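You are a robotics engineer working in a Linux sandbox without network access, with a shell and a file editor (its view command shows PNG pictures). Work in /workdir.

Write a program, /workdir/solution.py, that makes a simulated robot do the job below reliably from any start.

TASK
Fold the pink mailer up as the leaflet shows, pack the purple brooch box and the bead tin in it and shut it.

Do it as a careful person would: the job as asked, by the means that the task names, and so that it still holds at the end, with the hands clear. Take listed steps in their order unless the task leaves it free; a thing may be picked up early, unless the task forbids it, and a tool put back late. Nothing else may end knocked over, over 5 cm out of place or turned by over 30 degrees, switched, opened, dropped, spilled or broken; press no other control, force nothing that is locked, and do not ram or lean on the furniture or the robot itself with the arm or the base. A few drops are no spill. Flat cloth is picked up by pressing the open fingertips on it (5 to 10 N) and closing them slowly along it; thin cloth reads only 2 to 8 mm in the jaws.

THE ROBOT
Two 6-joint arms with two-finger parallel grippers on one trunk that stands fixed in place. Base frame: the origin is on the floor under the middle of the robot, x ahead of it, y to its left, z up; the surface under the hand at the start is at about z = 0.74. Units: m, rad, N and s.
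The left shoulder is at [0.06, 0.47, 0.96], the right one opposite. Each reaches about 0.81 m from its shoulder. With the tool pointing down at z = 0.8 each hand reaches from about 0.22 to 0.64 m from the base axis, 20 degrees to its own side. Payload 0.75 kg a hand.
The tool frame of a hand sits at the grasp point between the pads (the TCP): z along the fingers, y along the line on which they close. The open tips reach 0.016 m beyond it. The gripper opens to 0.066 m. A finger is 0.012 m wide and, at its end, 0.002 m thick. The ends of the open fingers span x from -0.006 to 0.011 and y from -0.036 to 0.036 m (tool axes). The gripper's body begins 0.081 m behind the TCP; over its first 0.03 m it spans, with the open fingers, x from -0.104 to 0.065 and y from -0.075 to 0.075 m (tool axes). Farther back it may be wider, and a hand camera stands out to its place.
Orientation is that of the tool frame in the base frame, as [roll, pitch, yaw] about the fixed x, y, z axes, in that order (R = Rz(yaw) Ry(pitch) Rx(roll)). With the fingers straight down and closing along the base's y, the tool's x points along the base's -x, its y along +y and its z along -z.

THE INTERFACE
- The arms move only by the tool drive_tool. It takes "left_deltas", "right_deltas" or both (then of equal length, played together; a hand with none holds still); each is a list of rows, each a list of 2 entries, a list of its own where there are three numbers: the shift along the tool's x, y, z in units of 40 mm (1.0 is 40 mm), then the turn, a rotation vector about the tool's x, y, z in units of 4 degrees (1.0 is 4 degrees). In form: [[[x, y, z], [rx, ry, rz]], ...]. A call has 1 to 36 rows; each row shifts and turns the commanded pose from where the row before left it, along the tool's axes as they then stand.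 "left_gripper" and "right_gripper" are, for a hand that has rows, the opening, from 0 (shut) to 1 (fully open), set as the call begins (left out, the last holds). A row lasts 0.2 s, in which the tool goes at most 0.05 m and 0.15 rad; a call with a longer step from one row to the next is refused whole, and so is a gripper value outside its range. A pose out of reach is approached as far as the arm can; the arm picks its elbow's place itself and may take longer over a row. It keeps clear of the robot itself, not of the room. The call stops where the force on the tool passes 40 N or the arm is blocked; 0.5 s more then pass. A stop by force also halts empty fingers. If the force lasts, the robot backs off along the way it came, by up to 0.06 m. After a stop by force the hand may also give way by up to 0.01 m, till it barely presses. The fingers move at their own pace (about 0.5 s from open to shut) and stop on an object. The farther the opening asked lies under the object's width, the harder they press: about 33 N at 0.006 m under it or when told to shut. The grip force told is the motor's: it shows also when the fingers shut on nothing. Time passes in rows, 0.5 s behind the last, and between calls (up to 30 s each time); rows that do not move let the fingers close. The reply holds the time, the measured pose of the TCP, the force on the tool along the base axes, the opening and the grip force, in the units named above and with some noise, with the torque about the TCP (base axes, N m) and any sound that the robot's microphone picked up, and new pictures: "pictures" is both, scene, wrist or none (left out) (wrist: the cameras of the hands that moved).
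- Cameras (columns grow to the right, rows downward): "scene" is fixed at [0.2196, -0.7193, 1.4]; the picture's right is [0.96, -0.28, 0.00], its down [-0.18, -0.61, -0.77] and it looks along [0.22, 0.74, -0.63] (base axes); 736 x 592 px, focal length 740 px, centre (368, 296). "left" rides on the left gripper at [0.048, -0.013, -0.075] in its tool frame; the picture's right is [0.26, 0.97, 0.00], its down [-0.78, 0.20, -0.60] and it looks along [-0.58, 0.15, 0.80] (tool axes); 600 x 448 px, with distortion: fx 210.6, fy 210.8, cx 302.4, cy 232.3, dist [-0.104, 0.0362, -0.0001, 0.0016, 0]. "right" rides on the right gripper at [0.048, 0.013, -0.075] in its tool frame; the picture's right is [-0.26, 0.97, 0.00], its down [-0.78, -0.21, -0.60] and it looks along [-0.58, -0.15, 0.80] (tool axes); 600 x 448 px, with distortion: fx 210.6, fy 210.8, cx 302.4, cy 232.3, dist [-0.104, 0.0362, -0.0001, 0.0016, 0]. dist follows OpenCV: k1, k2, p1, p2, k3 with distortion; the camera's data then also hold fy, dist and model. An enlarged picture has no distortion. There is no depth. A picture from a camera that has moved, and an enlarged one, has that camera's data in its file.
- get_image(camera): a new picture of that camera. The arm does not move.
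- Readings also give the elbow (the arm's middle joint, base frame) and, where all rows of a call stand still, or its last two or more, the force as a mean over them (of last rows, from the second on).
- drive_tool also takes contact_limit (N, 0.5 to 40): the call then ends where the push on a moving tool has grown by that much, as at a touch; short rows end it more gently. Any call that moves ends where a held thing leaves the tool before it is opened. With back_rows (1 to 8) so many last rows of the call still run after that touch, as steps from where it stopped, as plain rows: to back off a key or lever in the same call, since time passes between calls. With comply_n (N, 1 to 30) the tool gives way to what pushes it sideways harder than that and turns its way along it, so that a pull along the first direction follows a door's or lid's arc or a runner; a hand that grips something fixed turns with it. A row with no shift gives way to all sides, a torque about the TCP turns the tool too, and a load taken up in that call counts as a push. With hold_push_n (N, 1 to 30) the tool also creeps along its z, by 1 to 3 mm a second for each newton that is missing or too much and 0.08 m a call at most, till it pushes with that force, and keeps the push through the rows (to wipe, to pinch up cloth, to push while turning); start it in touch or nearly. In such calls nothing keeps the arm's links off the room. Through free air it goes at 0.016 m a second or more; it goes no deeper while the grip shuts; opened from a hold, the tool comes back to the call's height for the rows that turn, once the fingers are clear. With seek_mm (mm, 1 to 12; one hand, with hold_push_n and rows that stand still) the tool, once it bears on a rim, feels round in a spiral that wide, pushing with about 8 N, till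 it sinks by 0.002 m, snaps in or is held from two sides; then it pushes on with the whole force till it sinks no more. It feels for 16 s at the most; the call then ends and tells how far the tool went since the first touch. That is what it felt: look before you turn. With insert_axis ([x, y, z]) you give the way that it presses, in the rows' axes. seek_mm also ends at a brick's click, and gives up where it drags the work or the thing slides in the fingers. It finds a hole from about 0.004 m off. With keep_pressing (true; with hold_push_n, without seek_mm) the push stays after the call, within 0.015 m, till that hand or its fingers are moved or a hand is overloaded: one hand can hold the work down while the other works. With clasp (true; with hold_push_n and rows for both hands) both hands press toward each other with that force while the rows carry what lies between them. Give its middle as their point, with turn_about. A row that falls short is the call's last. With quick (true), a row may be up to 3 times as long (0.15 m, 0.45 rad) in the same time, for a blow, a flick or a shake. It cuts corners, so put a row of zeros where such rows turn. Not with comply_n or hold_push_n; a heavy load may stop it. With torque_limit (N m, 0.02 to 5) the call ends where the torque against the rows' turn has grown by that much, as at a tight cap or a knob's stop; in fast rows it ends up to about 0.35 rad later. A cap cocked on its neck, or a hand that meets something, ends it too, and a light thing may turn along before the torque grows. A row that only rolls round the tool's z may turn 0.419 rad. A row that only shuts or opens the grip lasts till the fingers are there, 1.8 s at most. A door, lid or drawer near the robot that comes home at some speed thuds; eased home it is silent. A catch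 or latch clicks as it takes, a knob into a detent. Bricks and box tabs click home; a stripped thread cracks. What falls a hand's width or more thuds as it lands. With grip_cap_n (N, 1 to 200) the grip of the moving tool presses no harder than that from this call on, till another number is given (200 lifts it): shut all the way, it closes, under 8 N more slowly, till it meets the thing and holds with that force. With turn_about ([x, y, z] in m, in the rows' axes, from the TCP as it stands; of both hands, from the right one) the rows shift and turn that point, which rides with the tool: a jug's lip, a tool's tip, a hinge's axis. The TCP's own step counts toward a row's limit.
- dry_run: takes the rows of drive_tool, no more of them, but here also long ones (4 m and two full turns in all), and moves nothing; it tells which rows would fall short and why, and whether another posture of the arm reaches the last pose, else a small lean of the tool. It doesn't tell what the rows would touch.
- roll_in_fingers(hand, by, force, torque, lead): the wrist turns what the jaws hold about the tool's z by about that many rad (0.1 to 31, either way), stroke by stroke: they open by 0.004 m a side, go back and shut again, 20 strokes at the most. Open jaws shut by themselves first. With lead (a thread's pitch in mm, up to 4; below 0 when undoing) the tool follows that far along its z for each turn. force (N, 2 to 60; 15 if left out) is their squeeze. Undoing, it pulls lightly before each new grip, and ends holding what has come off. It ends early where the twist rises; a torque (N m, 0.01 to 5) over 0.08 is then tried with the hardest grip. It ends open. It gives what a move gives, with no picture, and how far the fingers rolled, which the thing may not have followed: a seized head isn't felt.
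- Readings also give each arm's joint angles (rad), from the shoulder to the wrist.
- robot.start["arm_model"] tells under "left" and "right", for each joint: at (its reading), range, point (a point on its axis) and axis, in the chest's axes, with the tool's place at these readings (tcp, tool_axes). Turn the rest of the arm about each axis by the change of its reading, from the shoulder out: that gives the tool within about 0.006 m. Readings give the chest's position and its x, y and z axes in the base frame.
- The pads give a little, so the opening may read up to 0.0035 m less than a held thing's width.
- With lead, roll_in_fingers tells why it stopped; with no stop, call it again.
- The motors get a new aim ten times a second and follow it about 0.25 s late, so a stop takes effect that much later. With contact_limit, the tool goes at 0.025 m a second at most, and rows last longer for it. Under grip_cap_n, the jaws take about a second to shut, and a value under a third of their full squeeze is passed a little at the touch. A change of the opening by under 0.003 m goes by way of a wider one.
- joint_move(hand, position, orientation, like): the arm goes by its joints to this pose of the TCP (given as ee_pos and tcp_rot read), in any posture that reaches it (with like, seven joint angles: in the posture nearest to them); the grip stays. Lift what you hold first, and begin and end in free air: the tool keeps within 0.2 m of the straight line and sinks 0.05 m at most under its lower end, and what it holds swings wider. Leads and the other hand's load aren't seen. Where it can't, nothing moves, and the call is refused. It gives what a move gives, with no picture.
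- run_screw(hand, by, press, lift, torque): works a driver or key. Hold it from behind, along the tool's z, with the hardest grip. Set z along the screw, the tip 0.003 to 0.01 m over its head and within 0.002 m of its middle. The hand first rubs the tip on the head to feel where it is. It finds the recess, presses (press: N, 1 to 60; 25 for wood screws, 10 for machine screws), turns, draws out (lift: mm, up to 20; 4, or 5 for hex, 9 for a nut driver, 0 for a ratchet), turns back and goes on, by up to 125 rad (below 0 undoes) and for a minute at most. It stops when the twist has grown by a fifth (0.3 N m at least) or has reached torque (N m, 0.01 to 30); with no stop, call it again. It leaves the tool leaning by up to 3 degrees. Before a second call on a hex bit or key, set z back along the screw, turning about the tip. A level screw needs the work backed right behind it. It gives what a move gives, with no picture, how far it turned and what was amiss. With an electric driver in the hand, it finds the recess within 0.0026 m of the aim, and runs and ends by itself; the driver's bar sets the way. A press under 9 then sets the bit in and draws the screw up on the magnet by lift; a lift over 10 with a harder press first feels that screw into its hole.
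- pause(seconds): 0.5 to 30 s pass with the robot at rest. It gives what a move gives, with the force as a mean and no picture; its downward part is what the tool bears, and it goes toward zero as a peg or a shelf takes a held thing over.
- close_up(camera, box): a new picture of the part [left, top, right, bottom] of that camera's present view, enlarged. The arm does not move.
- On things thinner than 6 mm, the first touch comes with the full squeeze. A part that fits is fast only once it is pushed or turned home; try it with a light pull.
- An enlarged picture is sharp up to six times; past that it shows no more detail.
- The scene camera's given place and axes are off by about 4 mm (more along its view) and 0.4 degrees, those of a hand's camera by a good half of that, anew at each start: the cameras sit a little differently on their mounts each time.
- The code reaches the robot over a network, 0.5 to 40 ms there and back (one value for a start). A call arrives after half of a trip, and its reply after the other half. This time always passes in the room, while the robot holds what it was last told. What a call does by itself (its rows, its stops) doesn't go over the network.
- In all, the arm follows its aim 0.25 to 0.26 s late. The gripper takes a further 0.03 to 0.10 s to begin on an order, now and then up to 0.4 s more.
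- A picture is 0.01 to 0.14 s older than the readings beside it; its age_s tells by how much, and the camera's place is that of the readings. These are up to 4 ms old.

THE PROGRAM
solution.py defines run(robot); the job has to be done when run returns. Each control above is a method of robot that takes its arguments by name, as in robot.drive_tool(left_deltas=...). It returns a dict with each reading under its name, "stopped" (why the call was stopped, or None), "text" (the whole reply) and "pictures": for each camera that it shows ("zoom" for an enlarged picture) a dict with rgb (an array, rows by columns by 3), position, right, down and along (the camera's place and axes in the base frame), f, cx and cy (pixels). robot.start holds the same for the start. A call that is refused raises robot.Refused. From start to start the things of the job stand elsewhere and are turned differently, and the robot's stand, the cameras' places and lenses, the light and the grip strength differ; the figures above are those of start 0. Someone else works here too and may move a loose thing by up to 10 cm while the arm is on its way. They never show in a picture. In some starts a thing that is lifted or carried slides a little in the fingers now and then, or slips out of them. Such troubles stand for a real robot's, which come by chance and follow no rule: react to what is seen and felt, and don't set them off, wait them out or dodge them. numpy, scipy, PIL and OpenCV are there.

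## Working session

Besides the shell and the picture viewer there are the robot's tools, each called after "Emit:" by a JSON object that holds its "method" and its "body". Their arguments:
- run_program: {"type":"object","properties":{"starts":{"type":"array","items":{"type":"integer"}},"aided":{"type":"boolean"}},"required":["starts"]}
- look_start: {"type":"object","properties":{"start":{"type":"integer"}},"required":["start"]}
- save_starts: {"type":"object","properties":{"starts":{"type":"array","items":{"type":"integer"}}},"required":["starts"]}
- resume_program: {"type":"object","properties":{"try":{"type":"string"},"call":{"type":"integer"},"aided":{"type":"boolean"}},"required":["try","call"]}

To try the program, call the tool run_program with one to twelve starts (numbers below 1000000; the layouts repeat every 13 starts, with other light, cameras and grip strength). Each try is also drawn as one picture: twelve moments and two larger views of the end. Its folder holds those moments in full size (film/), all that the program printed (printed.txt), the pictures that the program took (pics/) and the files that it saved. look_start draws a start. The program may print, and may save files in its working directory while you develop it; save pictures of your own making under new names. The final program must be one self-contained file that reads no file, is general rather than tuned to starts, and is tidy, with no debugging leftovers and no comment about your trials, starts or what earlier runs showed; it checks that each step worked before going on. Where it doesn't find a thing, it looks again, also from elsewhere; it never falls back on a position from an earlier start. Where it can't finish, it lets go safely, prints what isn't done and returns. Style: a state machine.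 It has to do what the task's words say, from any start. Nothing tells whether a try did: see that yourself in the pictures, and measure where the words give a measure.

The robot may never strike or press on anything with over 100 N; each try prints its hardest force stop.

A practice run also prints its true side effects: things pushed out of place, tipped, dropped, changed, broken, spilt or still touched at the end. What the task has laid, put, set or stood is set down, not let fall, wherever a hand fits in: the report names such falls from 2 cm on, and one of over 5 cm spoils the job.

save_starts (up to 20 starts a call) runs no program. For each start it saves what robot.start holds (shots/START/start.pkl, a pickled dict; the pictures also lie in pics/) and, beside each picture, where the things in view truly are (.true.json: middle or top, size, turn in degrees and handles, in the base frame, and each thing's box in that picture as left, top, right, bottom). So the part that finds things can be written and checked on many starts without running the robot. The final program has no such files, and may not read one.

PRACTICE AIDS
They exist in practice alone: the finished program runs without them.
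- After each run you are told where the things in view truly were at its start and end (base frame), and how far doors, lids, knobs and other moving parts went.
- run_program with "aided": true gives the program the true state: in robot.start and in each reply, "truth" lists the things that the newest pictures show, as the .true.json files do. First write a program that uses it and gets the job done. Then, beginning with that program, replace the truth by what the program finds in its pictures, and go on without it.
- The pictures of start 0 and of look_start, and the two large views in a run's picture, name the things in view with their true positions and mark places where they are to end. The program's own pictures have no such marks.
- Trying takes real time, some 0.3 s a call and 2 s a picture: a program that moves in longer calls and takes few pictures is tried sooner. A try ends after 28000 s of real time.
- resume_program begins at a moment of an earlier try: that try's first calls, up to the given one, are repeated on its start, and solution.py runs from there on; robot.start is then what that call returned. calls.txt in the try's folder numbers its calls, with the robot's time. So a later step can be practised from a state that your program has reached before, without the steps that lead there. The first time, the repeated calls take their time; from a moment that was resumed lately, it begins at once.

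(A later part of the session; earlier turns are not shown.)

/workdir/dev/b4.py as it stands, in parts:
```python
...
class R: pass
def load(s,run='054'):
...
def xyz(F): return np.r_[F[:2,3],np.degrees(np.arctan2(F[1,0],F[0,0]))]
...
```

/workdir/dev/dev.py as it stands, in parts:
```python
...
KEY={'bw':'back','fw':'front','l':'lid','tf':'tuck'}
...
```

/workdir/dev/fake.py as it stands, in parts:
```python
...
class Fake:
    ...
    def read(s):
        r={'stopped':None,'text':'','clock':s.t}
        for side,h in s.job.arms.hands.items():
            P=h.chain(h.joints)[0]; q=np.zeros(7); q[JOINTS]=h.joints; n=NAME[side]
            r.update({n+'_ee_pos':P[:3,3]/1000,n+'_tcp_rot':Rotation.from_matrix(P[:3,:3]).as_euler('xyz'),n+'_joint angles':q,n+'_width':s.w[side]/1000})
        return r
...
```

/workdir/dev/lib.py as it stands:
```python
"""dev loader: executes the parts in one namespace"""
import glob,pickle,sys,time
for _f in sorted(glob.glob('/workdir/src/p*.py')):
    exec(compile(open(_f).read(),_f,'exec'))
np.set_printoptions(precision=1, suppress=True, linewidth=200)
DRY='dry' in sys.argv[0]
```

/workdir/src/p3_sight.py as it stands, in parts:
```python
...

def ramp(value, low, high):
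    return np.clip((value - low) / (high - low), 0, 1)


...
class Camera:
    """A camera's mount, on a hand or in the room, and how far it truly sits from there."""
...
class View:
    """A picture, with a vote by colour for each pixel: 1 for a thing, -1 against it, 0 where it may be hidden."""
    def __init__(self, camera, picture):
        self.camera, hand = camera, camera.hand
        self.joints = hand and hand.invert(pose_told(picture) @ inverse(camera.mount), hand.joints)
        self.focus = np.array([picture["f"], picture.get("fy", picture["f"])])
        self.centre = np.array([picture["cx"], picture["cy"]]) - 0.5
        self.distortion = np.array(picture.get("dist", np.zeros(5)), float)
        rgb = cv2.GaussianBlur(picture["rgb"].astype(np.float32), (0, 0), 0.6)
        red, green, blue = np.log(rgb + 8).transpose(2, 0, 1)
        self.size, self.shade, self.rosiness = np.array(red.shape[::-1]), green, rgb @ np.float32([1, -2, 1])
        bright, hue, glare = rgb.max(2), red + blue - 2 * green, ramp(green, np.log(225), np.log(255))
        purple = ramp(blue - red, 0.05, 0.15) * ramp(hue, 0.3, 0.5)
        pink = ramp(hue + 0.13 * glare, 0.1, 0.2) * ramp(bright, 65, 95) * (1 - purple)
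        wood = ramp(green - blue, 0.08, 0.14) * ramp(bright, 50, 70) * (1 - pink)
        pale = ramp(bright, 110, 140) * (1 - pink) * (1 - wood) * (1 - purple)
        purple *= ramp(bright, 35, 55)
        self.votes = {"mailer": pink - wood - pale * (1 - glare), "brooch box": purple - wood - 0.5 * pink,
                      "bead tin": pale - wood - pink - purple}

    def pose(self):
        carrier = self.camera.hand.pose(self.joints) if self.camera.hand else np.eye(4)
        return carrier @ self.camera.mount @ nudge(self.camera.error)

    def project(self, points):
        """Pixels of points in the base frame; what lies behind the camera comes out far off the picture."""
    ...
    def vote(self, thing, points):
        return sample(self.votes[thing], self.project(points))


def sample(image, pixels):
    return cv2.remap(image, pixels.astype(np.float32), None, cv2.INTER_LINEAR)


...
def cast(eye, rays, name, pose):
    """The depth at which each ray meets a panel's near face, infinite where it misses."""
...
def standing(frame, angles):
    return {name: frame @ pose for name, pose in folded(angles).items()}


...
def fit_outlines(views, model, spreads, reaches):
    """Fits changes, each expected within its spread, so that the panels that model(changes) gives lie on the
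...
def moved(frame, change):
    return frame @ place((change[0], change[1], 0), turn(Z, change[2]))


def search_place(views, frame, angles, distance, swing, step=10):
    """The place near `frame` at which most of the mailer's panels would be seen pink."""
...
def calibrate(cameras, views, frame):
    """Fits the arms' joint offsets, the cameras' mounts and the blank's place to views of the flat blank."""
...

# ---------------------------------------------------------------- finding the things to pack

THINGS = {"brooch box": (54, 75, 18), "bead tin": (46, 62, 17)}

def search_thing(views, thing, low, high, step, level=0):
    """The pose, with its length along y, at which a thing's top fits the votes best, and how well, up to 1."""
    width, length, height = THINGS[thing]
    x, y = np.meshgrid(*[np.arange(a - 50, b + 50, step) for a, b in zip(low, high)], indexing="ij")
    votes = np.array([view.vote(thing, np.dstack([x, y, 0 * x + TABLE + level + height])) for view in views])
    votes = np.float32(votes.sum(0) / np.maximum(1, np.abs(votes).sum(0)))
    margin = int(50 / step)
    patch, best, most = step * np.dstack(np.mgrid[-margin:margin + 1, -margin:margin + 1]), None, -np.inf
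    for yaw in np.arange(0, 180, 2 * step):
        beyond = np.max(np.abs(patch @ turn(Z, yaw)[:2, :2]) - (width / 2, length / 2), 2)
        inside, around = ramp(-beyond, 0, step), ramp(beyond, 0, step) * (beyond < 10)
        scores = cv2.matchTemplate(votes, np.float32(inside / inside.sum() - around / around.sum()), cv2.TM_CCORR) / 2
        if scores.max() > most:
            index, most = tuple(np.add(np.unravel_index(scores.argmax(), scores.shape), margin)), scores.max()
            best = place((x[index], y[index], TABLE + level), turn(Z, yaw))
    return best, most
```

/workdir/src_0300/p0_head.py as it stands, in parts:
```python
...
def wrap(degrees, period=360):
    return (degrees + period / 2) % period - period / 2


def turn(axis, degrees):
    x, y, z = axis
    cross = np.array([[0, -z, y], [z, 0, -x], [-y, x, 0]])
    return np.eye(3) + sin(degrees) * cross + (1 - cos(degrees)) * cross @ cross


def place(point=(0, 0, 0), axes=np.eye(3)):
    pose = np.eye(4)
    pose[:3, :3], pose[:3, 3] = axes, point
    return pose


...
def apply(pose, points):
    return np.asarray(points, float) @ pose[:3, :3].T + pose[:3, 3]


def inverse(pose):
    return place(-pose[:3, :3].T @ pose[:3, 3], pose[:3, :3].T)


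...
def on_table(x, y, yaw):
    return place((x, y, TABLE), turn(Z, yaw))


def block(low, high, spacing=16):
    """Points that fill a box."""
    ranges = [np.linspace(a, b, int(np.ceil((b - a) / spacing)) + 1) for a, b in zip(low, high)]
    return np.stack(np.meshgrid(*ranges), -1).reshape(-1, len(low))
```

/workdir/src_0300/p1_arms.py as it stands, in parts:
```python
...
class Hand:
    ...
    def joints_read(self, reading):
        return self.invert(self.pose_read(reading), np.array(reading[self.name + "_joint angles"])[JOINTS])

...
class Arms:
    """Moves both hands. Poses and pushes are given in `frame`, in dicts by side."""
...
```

View /workdir/v/a.png

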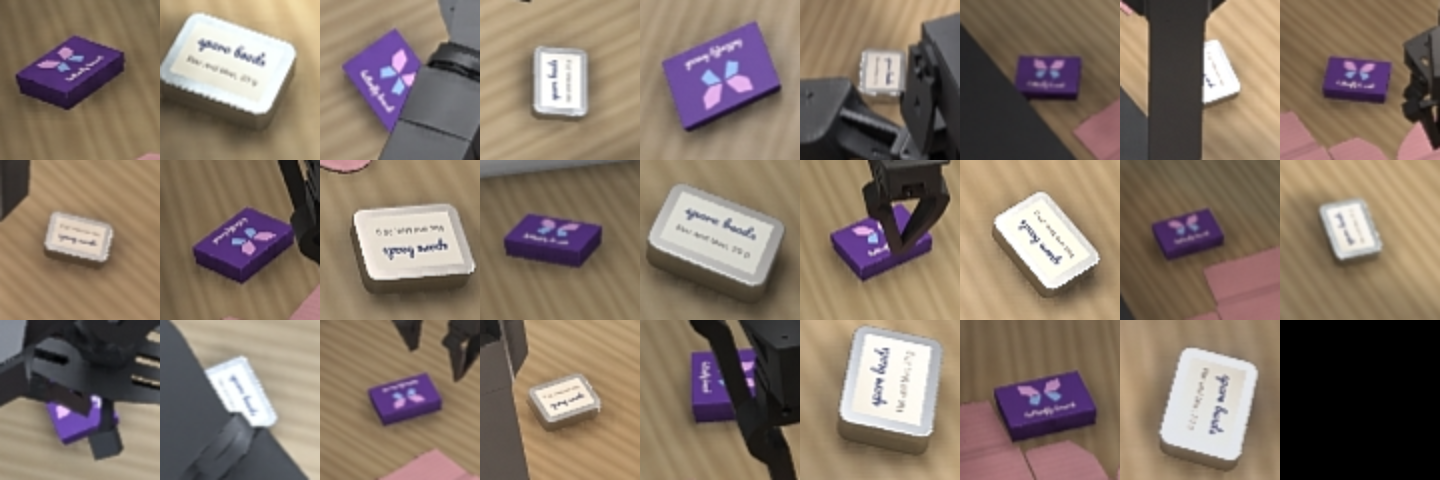

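```bash
cd /workdir; python3 - <<'E'
p='/workdir/src/p3_sight.py'; s=open(p).read()
s=s.replace("""        self.size, self.shade, self.rosiness = np.array(red.shape[::-1]), green, rgb @ np.float32([1, -2, 1])
        bright, hue, glare = rgb.max(2), red + blue - 2 * green, ramp(green, np.log(225), np.log(255))
        purple = ramp(blue - red, 0.05, 0.15) * ramp(hue, 0.3, 0.5)
""","""        self.size, self.shade, self.rosiness = np.array(red.shape[::-1]), green, rgb @ np.float32([1, -2, 1])
        bright, hue, glare = rgb.max(2), red + blue - 2 * green, ramp(green, np.log(225), np.log(255))
        table = sample((green - blue) * (bright > 90) * (hue < 0.05), self.project(TABLE_TOP[None]))
        yellow = green - blue - (np.median(table[table > 0.07]) if np.sum(table > 0.07) > 20 else 0.22)
        purple = ramp(blue - red, 0.05, 0.15) * ramp(hue, 0.3, 0.5)
""").replace("wood = ramp(green - blue, 0.08, 0.14)","wood = ramp(yellow, -0.11, -0.06)")
s=s.replace("def ramp(","TABLE_TOP = block((200, -480, TABLE), (580, 600, TABLE), 15)\n\n\ndef ramp(")
open(p,'w').write(s)
E
cd dev; python3 b9.py | cut -d'|' -f3 | tr '\n' ' '; cat > b10.py <<'E'
from b4 import *
np.set_printoptions(precision=0)
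TN={'brooch box':'purple brooch box','bead tin':'bead tin'}
def err(P,t): return np.r_[P[:2,3]-np.array(t['centre'][:2])*1000,wrap(xyz(P)[2]+90-t['yaw'],180)]
ims=[]
for s in(1,3,12):
    a,cams,Vs,S,m=load(s); F0=on_table(*np.array(m['centre'][:2])*1000,m['yaw']); F,sh=calibrate(cams,Vs,F0); T={t['name']:t for t in a.reading['truth']}
    print('\n',s,xyz(F)-xyz(F0),min(sh))
    for th in THINGS:
        for W in(Vs,Vs[:2]+Vs[-1:],Vs[-3:]):
            P,sc=search_thing(W,th,(200,-500),(590,620),3); print(th[:4],f'{sc:.2f}',err(F0@inverse(F)@P,T[TN[th]]),end=' | ')
    for v in(S[0],Vs[1],Vs[-3],Vs[-2]): ims.append(cv2.resize(np.uint8(127+127*np.dstack([v.votes[k] for k in('brooch box','bead tin','mailer')])),(400,300)))
cv2.imwrite('../v/a.png',np.vstack([np.hstack(ims[i:i+4]) for i in(0,4,8)]))
E
python3 b10.py
```

```text
 bead 0.93 [-4.  7.  2.] 0.03  bead 0.85 [-5.  4. -2.] 0.03  bead 0.74 [-2. -2.  2.] 0.03  bead 0.49 [13. -3.  5.] 0.03  bead 0.88 [-1.  1.  0.] 0.03  bead 0.94 [ 3. -7.  2.] 0.03  bead 0.96 [-3. -2.  2.] 0.03  bead 0.91 [ 0. -6. -2.] 0.03  bead 0.89 [-5. 11.  1.] 0.03  bead 0.59 [ 2.  4. -2.] 0.03  bead 0.92 [ 0. -6. -3.] 0.03  bead 0.89 [ 9.  3. -2.] 0.03  bead 0.89 [ 4. -4.  3.] 0.03 
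 1 [-3. -1. -0.] 0.8409090909090909
broo 0.62 [-3.  1. -2.] | broo 0.60 [-24. -17.  88.] | broo 0.38 [-146. -675.  -44.] | bead 0.84 [ 3.  2. -2.] | bead 0.83 [ 3.  5. -2.] | bead 0.70 [ 3.  2. -2.] | 
 3 [ 9. -2. -0.] 0.8584070796460177
broo 0.63 [ 1. -3. -3.] | broo 0.58 [ 1. -3. -3.] | broo 0.66 [ 1. -3. -3.] | bead 0.89 [ 0.  2. -1.] | bead 0.90 [ 0.  2. -1.] | bead 0.92 [-3. -1. -1.] | 
 12 [7. 1. 0.] 0.8343949044585988
broo 0.63 [-1. -3. -2.] | broo 0.65 [  2. -19.  -2.] | broo 0.66 [  2. -19.  -2.] | bead 0.85 [-1.  0.  3.] | bead 0.87 [-1.  0.  3.] | bead 0.22 [ 22. 543.  33.] | 
```

View /workdir/v/a.png

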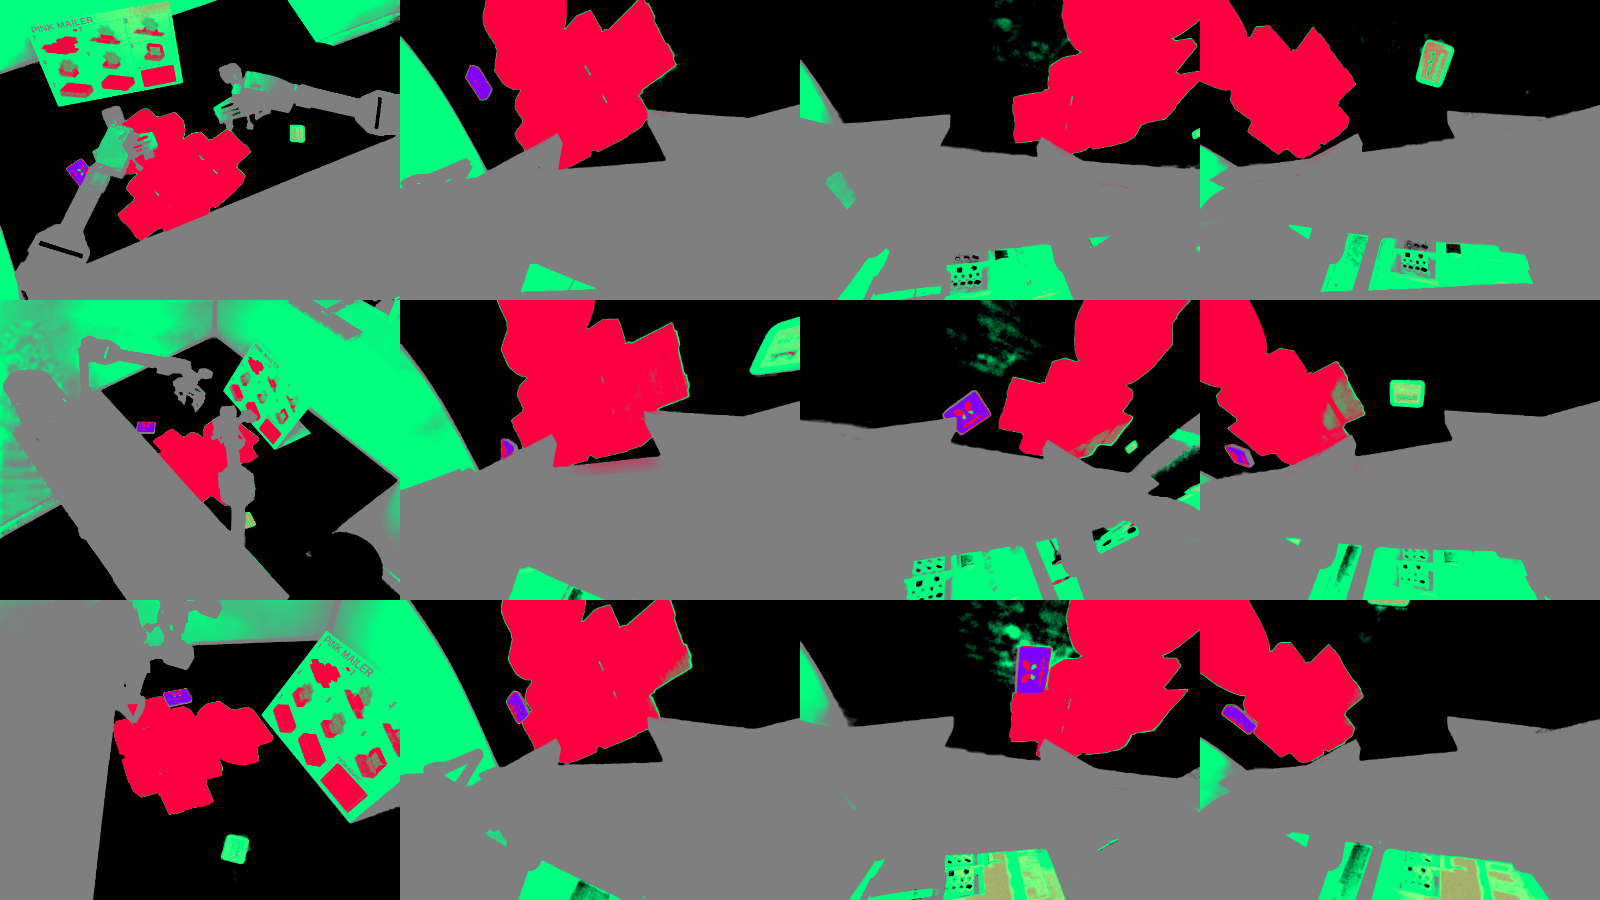

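```bash
cd /workdir; python3 - <<'E'
p='/workdir/src/p3_sight.py'; s=open(p).read()
i=s.index("# ---------------------------------------------------------------- finding the things")
s=s[:i]+'''class Judge:
    """Scores shapes of the mailer: they should cover the pink pixels, and each panel should be of one shade."""

    def __init__(self, views, frame):
        self.bundles, self.depths = [], {}
        for view in views:
            eye = view.pose()[:3, 3]
            middle = apply(frame, (0, 40, 70)) - eye
            pixels = block((1, 1), view.size - 2, max(3.5, 3.5 * view.focus[0] / np.linalg.norm(middle)))
            rays = view.rays(pixels)
            votes, shades = (np.nan_to_num(image[tuple(np.int32(pixels + 0.5).T[::-1])])
                             for image in (view.votes["mailer"], view.shade))
            near = np.linalg.norm(np.cross(rays, middle), axis=1) < 270 * np.linalg.norm(rays, axis=1)
            keep = near & (np.abs(votes) > 0.3)
            self.bundles.append((eye, np.float32(rays[keep].T.copy()), votes[keep], shades[keep]))

    def layers(self, name, pose):
        if name not in self.depths or not np.array_equal(self.depths[name][0], pose):
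            self.depths[name] = pose, [cast(eye, rays, name, pose) for eye, rays, _, _ in self.bundles]
        return self.depths[name][1]

    def score(self, poses):
        total = 0
        for depths, (_, _, votes, shades) in zip(zip(*[self.layers(*item) for item in poses.items()]), self.bundles):
            depths = np.array(depths)
            covered = depths.min(0) < np.inf
            pink = covered & (votes > 0)
            labels, shades = depths[:, pink].argmin(0), shades[pink]
            means = np.bincount(labels, shades) / (np.bincount(labels) + 1e-9)
            total += votes[covered].sum() - np.minimum(((shades - means[labels]) / 0.45) ** 2, 0.8).sum()
        return total


def flap(side, outer, roll):
    """The angles of a side flap's three creases, `roll` being the sum of the upper two."""
    top = np.interp(roll, (0, 80, 180), (0, 45, 82))
    return {("outer", side): outer, ("top", side): top, ("inner", side): roll - top}


def shapes(part):
    """The angles that are tried for a crease, or for all of a side flap."""
    if part[0] == "outer":
        return [flap(part[1], outer, roll) for outer in range(0, 91, 15) for roll in range(0, 181, 20)]
    low, high = {"back": (0, 105), "front": (0, 110), "lid": (-25, 95)}.get(part, (-20, 110))
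    return [{part: angle} for angle in range(low, high + 1, 5 if part in ("back", "lid") else 10)]


def fit_mailer(views, frame, angles, parts):
    """Improves a guess at the mailer's place and shape, of which `parts` may be far off.
    Gives place, angles and the share of the edges that agree."""
    judge = Judge(views, frame)

    def model(changes):
        return standing(moved(frame, changes), {name: angles[name] + by for name, by in zip(CREASES, changes[3:])})

    for reaches in (16, 10), (6, 3, 3):
        for part in parts:
            trials = [angles] + [{**angles, **shape} for shape in shapes(part)]
            scores = [judge.score(standing(frame, trial)) for trial in trials]
            angles = trials[np.argmax(scores)] if max(scores) > scores[0] + 12 else angles
        spreads = [8, 8, 3] + [8 if name in parts or ("outer", name[1]) in parts else 2 for name in CREASES]
        changes, shares = fit_outlines(views, model, spreads, reaches)
        frame, angles = moved(frame, changes), {name: angles[name] + by for name, by in zip(CREASES, changes[3:])}
    return frame, angles, shares


'''+s[i:]
s=s.replace('''THINGS = {"brooch box": (54, 75, 18), "bead tin": (46, 62, 17)}''','''THINGS = {"brooch box": (54, 75, (2, 18)), "bead tin": (46, 62, (17,))}    # width, length, heights of its colour''')
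i=s.index("    width, length, height = THINGS[thing]")
s=s[:i]+'''    width, length, heights = THINGS[thing]
    x, y = np.meshgrid(*[np.arange(a - 50, b + 50, step) for a, b in zip(low, high)], indexing="ij")
    votes = np.array([np.min([view.vote(thing, np.dstack([x, y, 0 * x + TABLE + level + z])) for z in heights], 0)
                      for view in views])
    votes = np.float32(votes.sum(0) / np.maximum(1, np.abs(votes).sum(0)))
    margin = int(50 / step)
    patch, best, most = step * np.dstack(np.mgrid[-margin:margin + 1, -margin:margin + 1]), None, -np.inf
    for yaw in np.arange(0, 180, 2 * step):
        beyond = np.max(np.abs(patch @ turn(Z, yaw)[:2, :2]) - (width / 2, length / 2), 2)
        bands = [np.float32(ramp(way * beyond, 0, step) * (np.abs(beyond) < 9)) for way in (-1, 1)]
        inside, around = [cv2.matchTemplate(votes, band / band.sum(), cv2.TM_CCORR) for band in bands]
        scores = (inside - around) / 4 + np.minimum(inside, -around) / 2
        if scores.max() > most:
            index, most = tuple(np.add(np.unravel_index(scores.argmax(), scores.shape), margin)), scores.max()
            best = place((x[index], y[index], TABLE + level), turn(Z, yaw))
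    return best, most
'''
s=s.replace('"brooch box": purple - wood - 0.5 * pink','"brooch box": purple - wood - pink - pale')
open(p,'w').write(s)
E
cd dev; python3 b10.py; cat > b11.py <<'E'
from b4 import *
from dev import KEY
import os
np.set_printoptions(precision=1)
def cal11():
    if os.path.exists('cal11b.pkl'): return pickle.load(open('cal11b.pkl','rb'))
    st,log=pickle.load(open('/workdir/runs/004_start11/log.pkl','rb')); r=R(); r.start=st; a=Arms(r)
    cams=[Camera('scene',st)]+[Camera(h.name,st,h) for h in a.hands.values()]; Vs=[]
    for tag,_,x in log:
        for c in cams[1:]:
            if tag==c.name: c.hand.joints=c.hand.joints_read(x); Vs.append(View(c,x['pictures'][c.name]))
    Vs.append(View(cams[0],log[0][2]['pictures']['scene']))
    F0=on_table(304,0,-87.7); F,sh=calibrate(cams,Vs,F0); pickle.dump((cams,F@inverse(F0)),open('cal11b.pkl','wb')); return cal11()
if __name__=='__main__':
  cams,D=cal11(); print(xyz(D)); rng=np.random.default_rng(0)
  PARTS=['back','lid','front']+[(k,s) for k in('outer','back ear','front ear','wing') for s in SIDES]+['tuck']; last={n:0 for n in CREASES}; RK={v:k for k,v in KEY.items()}
  for f in sorted(glob.glob('/workdir/runs/0[2-5]*/look*.pkl'))[int(sys.argv[1])::int(sys.argv[2])]:
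    d=pickle.load(open(f,'rb')); Vs=[]
    for c in cams:
        if c.hand: c.hand.joints=c.hand.joints_read(d['reading'])
        Vs.append(View(c,d['pics'][c.name]))
    m=d['T'].get('pink mailer')
    if not m: continue
    F0=D@on_table(*np.array(m['centre'][:2])*1000,m['yaw']); A={KEY[k]:v for k,v in d['A'].items()}; t=time.time()
    G=d.get('angles',{**last,**A}); G={k:float(v) for k,v in G.items()}
    F=search_place(Vs,moved(F0,rng.normal(0,1,3)*(8,8,3)),G,20,8,8); F1=F
    F,B,sh=fit_mailer(Vs,F,G,PARTS)
    print(f[14:17],f[-7:-4],(xyz(F1)-xyz(F0)).round(),xyz(F)-xyz(F0),np.array(sh)*100//1,' '.join(f'{RK[k]}{A[k]:.0f}>{B[k]:.0f}' for k in A if abs(A[k]-B[k])>3.5),f'{time.time()-t:.0f}s')
E
python3 b11.py 0 2 | sed 's/  */ /g; s/\. / /g; s/\.\]/]/g'
```

```text
 1 [-3. -1. -0.] 0.8409090909090909
broo 0.85 [-3.  1. -2.] | broo 0.79 [-3.  1. -2.] | broo 0.12 [ -38. -686.   58.] | bead 0.72 [ 3.  2. -2.] | bead 0.74 [ 3.  5. -2.] | bead 0.68 [ 3. -1. -2.] | 
 3 [ 9. -2. -0.] 0.8584070796460177
broo 0.22 [ 1. -0. -3.] | broo 0.36 [-2. -0.  3.] | broo 0.30 [ 1. -0. -3.] | bead 0.83 [ 0.  2. -1.] | bead 0.90 [ 0.  2. -1.] | bead 0.87 [-3. -1. -1.] | 
 12 [7. 1. 0.] 0.8343949044585988
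broo 0.40 [-1. -0. -2.] | broo 0.44 [-1. -0. -2.] | broo 0.41 [ 2. -1. -2.] | bead 0.75 [-1.  0.  3.] | bead 0.83 [-1.  0. -3.] | bead 0.16 [-4.  0.  3.] | [ 3.8 -0 -0.1]
022 004 [-5 -5 0] [-0.1 -0 0.3] [88 89 90] 2s
022 065 [16 -1 -7] [-0.2 -0.1 -0.3] [94 82 81] 2s
025 060 [-4 -6 -1] [ 0.6 -1.2 -0 ] [89 86 86] llw3>-3 2s
026 068 [-1 -2 2] [-0.3 -1.1 0.2] [90 98 95] 2s
028 101 [ 2 6 -2] [-0.9 -0.6 -0.4] [94 95 94] 2s
029 110 [-1 10 -3] [-0.8 -0.6 0.3] [93 92 95] 2s
030 109 [-3 9 -2] [-0.6 -0.1 0.4] [97 94 96] 2s
031 127 [ 7 0 -1] [-0.6 -0.1 -0.2] [91 96 96] 2s
033 127 [ 5 4 -1] [-0.7 -0.4 -0.1] [96 71 84] 2s
034 181 [ 8 -5 -1] [-0.4 -1.3 0.1] [88 89 84] 2s
036 238 [ 3 12 -2] [ 0.2 -0.9 -0.1] [94 97 95] riw64>40 rwt27>45 lfe84>88 2s
037 083 [ 6 -0 -1] [-0.2 -0.6 0.3] [95 93 95] 2s
038 153 [3 2 1] [ 0.2 -0.7 -0.3] [96 97 97] 2s
041 263 [ 8 4 -3] [-0.1 -0.6 0.3] [94 92 95] liw59>53 lwt39>44 2s
043 291 [ 2 2 -1] [-0 -1.3 -0.3] [91 93 95] 2s
044 321 [ 0 -3 1] [-0.1 -0.6 -0.2] [95 93 97] 2s
044 395 [ 7 -1 3] [-0.2 -0.3 -0.6] [92 94 90] rbe83>89 2s
045 385 [ 4 -2 0] [-0.2 0.3 -0.3] [93 95 94] rfe65>61 2s
045 422 [ 30 -16 -7] [ 47.3 -14.1 -9.7] [26 0 15] rlw98>88 l7>2 rfe66>-10 row-0>95 rwt4>45 riw7>35 bw91>83 tf-1>5 fw91>99 llw59>88 lwt95>82 low90>28 2s
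046 386 [ 3 -2 -0] [-0.9 -0.6 -0.5] [93 96 89] 2s
046 424 [3 1 0] [-0.4 -0.7 -0 ] [96 96 96] 2s
046 467 [-1 -0 1] [-0 -0.3 0 ] [98 90 93] rlw90>86 lbe90>110 2s
048 377 [ 6 -1 0] [-0.6 -0.8 -0.1] [96 95 99] rfe65>61 2s
050 375 [ 5 -2 0] [-0.1 -0.1 0.1] [100 92 96] rwt84>80 riw96>100 2s
050 397 [6 5 1] [-1.7 -0 0.2] [103 99 97] 2s
050 439 [ 7 -1 -2] [-1.7 -0.7 0.2] [95 97 97] 2s
050 475 [ 4 3 -1] [-2 -0.6 0.4] [112 100 103] rlw91>86 lwt81>74 liw98>85 2s
051 524 [-7 0 -5] [-0.3 -1 0.2] [100 96 94] rlw72>90 llw91>83 2s
052 526 [ 9 -2 -3] [-2.3 0.2 0.2] [70 70 73] llw91>70 lwt87>81 liw92>98 tf50>7 lbe90>79 bw84>12 l-14>82 2s
053 526 [5 2 0] [-1.2 0.1 -0.3] [116 87 78] l91>98 2s
```

```bash
cd /workdir; sed -i 's/purple = ramp(blue - red, 0.05, 0.15) \* ramp(hue, 0.3, 0.5)/purple = ramp(-yellow, 0.43, 0.53) * ramp(blue - red, -0.15, -0.05) * ramp(hue, 0.3, 0.5)/' src/p3_sight.py; cd dev; python3 b10.py;  python3 b9.py | cut -d'|' -f2 | tr '\n' ' '; python3 - <<'E'
from b4 import *
np.set_printoptions(precision=2)
for s in(1,3,12):
    a,cams,Vs,S,m=load(s); st,log=pickle.load(open(f'/workdir/runs/054_start{s}/log.pkl','rb'))
    for p in(log[0]['pictures']['left'],log[11]['pictures']['left'],log[11]['pictures']['right'],log[11]['pictures']['scene']):
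        c=p['rgb'].reshape(-1,3).astype(float); l=np.log(c+8); m=(l[:,2]-l[:,1]>0.3)
        if m.sum(): print(s,m.sum(),np.median(c[m],0),np.percentile(l[m,2]-l[m,1],(10,50)),np.percentile(l[m,2]-l[m,0],(10,50)))
E
```

```text
 1 [-3. -1. -0.] 0.8409090909090909
broo 0.81 [-3.  1. -2.] | broo 0.82 [-3.  1. -2.] | broo 0.12 [ -38. -686.   58.] | bead 0.72 [ 3.  2. -2.] | bead 0.74 [ 3.  5. -2.] | bead 0.68 [ 3. -1. -2.] | 
 3 [ 9. -2. -0.] 0.8584070796460177
broo 0.78 [-2. -0. -3.] | broo 0.61 [-2. -0.  3.] | broo 0.75 [-2. -0. -3.] | bead 0.83 [ 0.  2. -1.] | bead 0.90 [ 0.  2. -1.] | bead 0.87 [-3. -1. -1.] | 
 12 [7. 1. 0.] 0.8402777777777778
broo 0.79 [-1. -0. -2.] | broo 0.78 [-1. -0. -2.] | broo 0.80 [-1. -0. -2.] | bead 0.75 [-1.  0.  3.] | bead 0.83 [-1.  0. -3.] | bead 0.16 [-4.  0.  3.] |  broo 0.62 [-6. 13. -1.]   broo 0.54 [-1.  5. -2.]   broo 0.69 [ 0. -4. -1.]   broo 0.61 [10. -5.  3.]   broo 0.71 [-4.  3. -3.]   broo 0.78 [ 2. -8.  1.]   broo 0.74 [-7.  0. -1.]   broo 0.57 [ 1. -3.  2.]   broo 0.72 [-10.  14.   3.]   broo 0.26 [1. 7. 7.]   broo 0.80 [ 4. -3.  0.]   broo 0.47 [ 9. 19.  1.]   broo 0.67 [ 5. -8.  4.]  1 2 [ 91.   99.5 138.5] [0.31 0.31] [0.38 0.39]
1 1238 [112.  77. 165.] [0.46 0.71] [0.23 0.37]
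3 84 [43. 27. 47.] [0.33 0.44] [-0.01  0.06]
3 1823 [ 96.  64. 122.] [0.39 0.61] [0.1  0.25]
3 683 [78. 46. 91.] [0.36 0.57] [-0.05  0.09]
3 568 [72. 46. 98.] [0.41 0.67] [0.08 0.26]
12 6401 [107.  70. 142.] [0.5  0.65] [0.17 0.27]
12 2594 [118.  83. 152.] [0.43 0.57] [0.14 0.25]
12 926 [104.  61. 134.] [0.38 0.6 ] [0.06 0.19]
12 1093 [ 80.  47. 112.] [0.52 0.76] [0.13 0.3 ]
```

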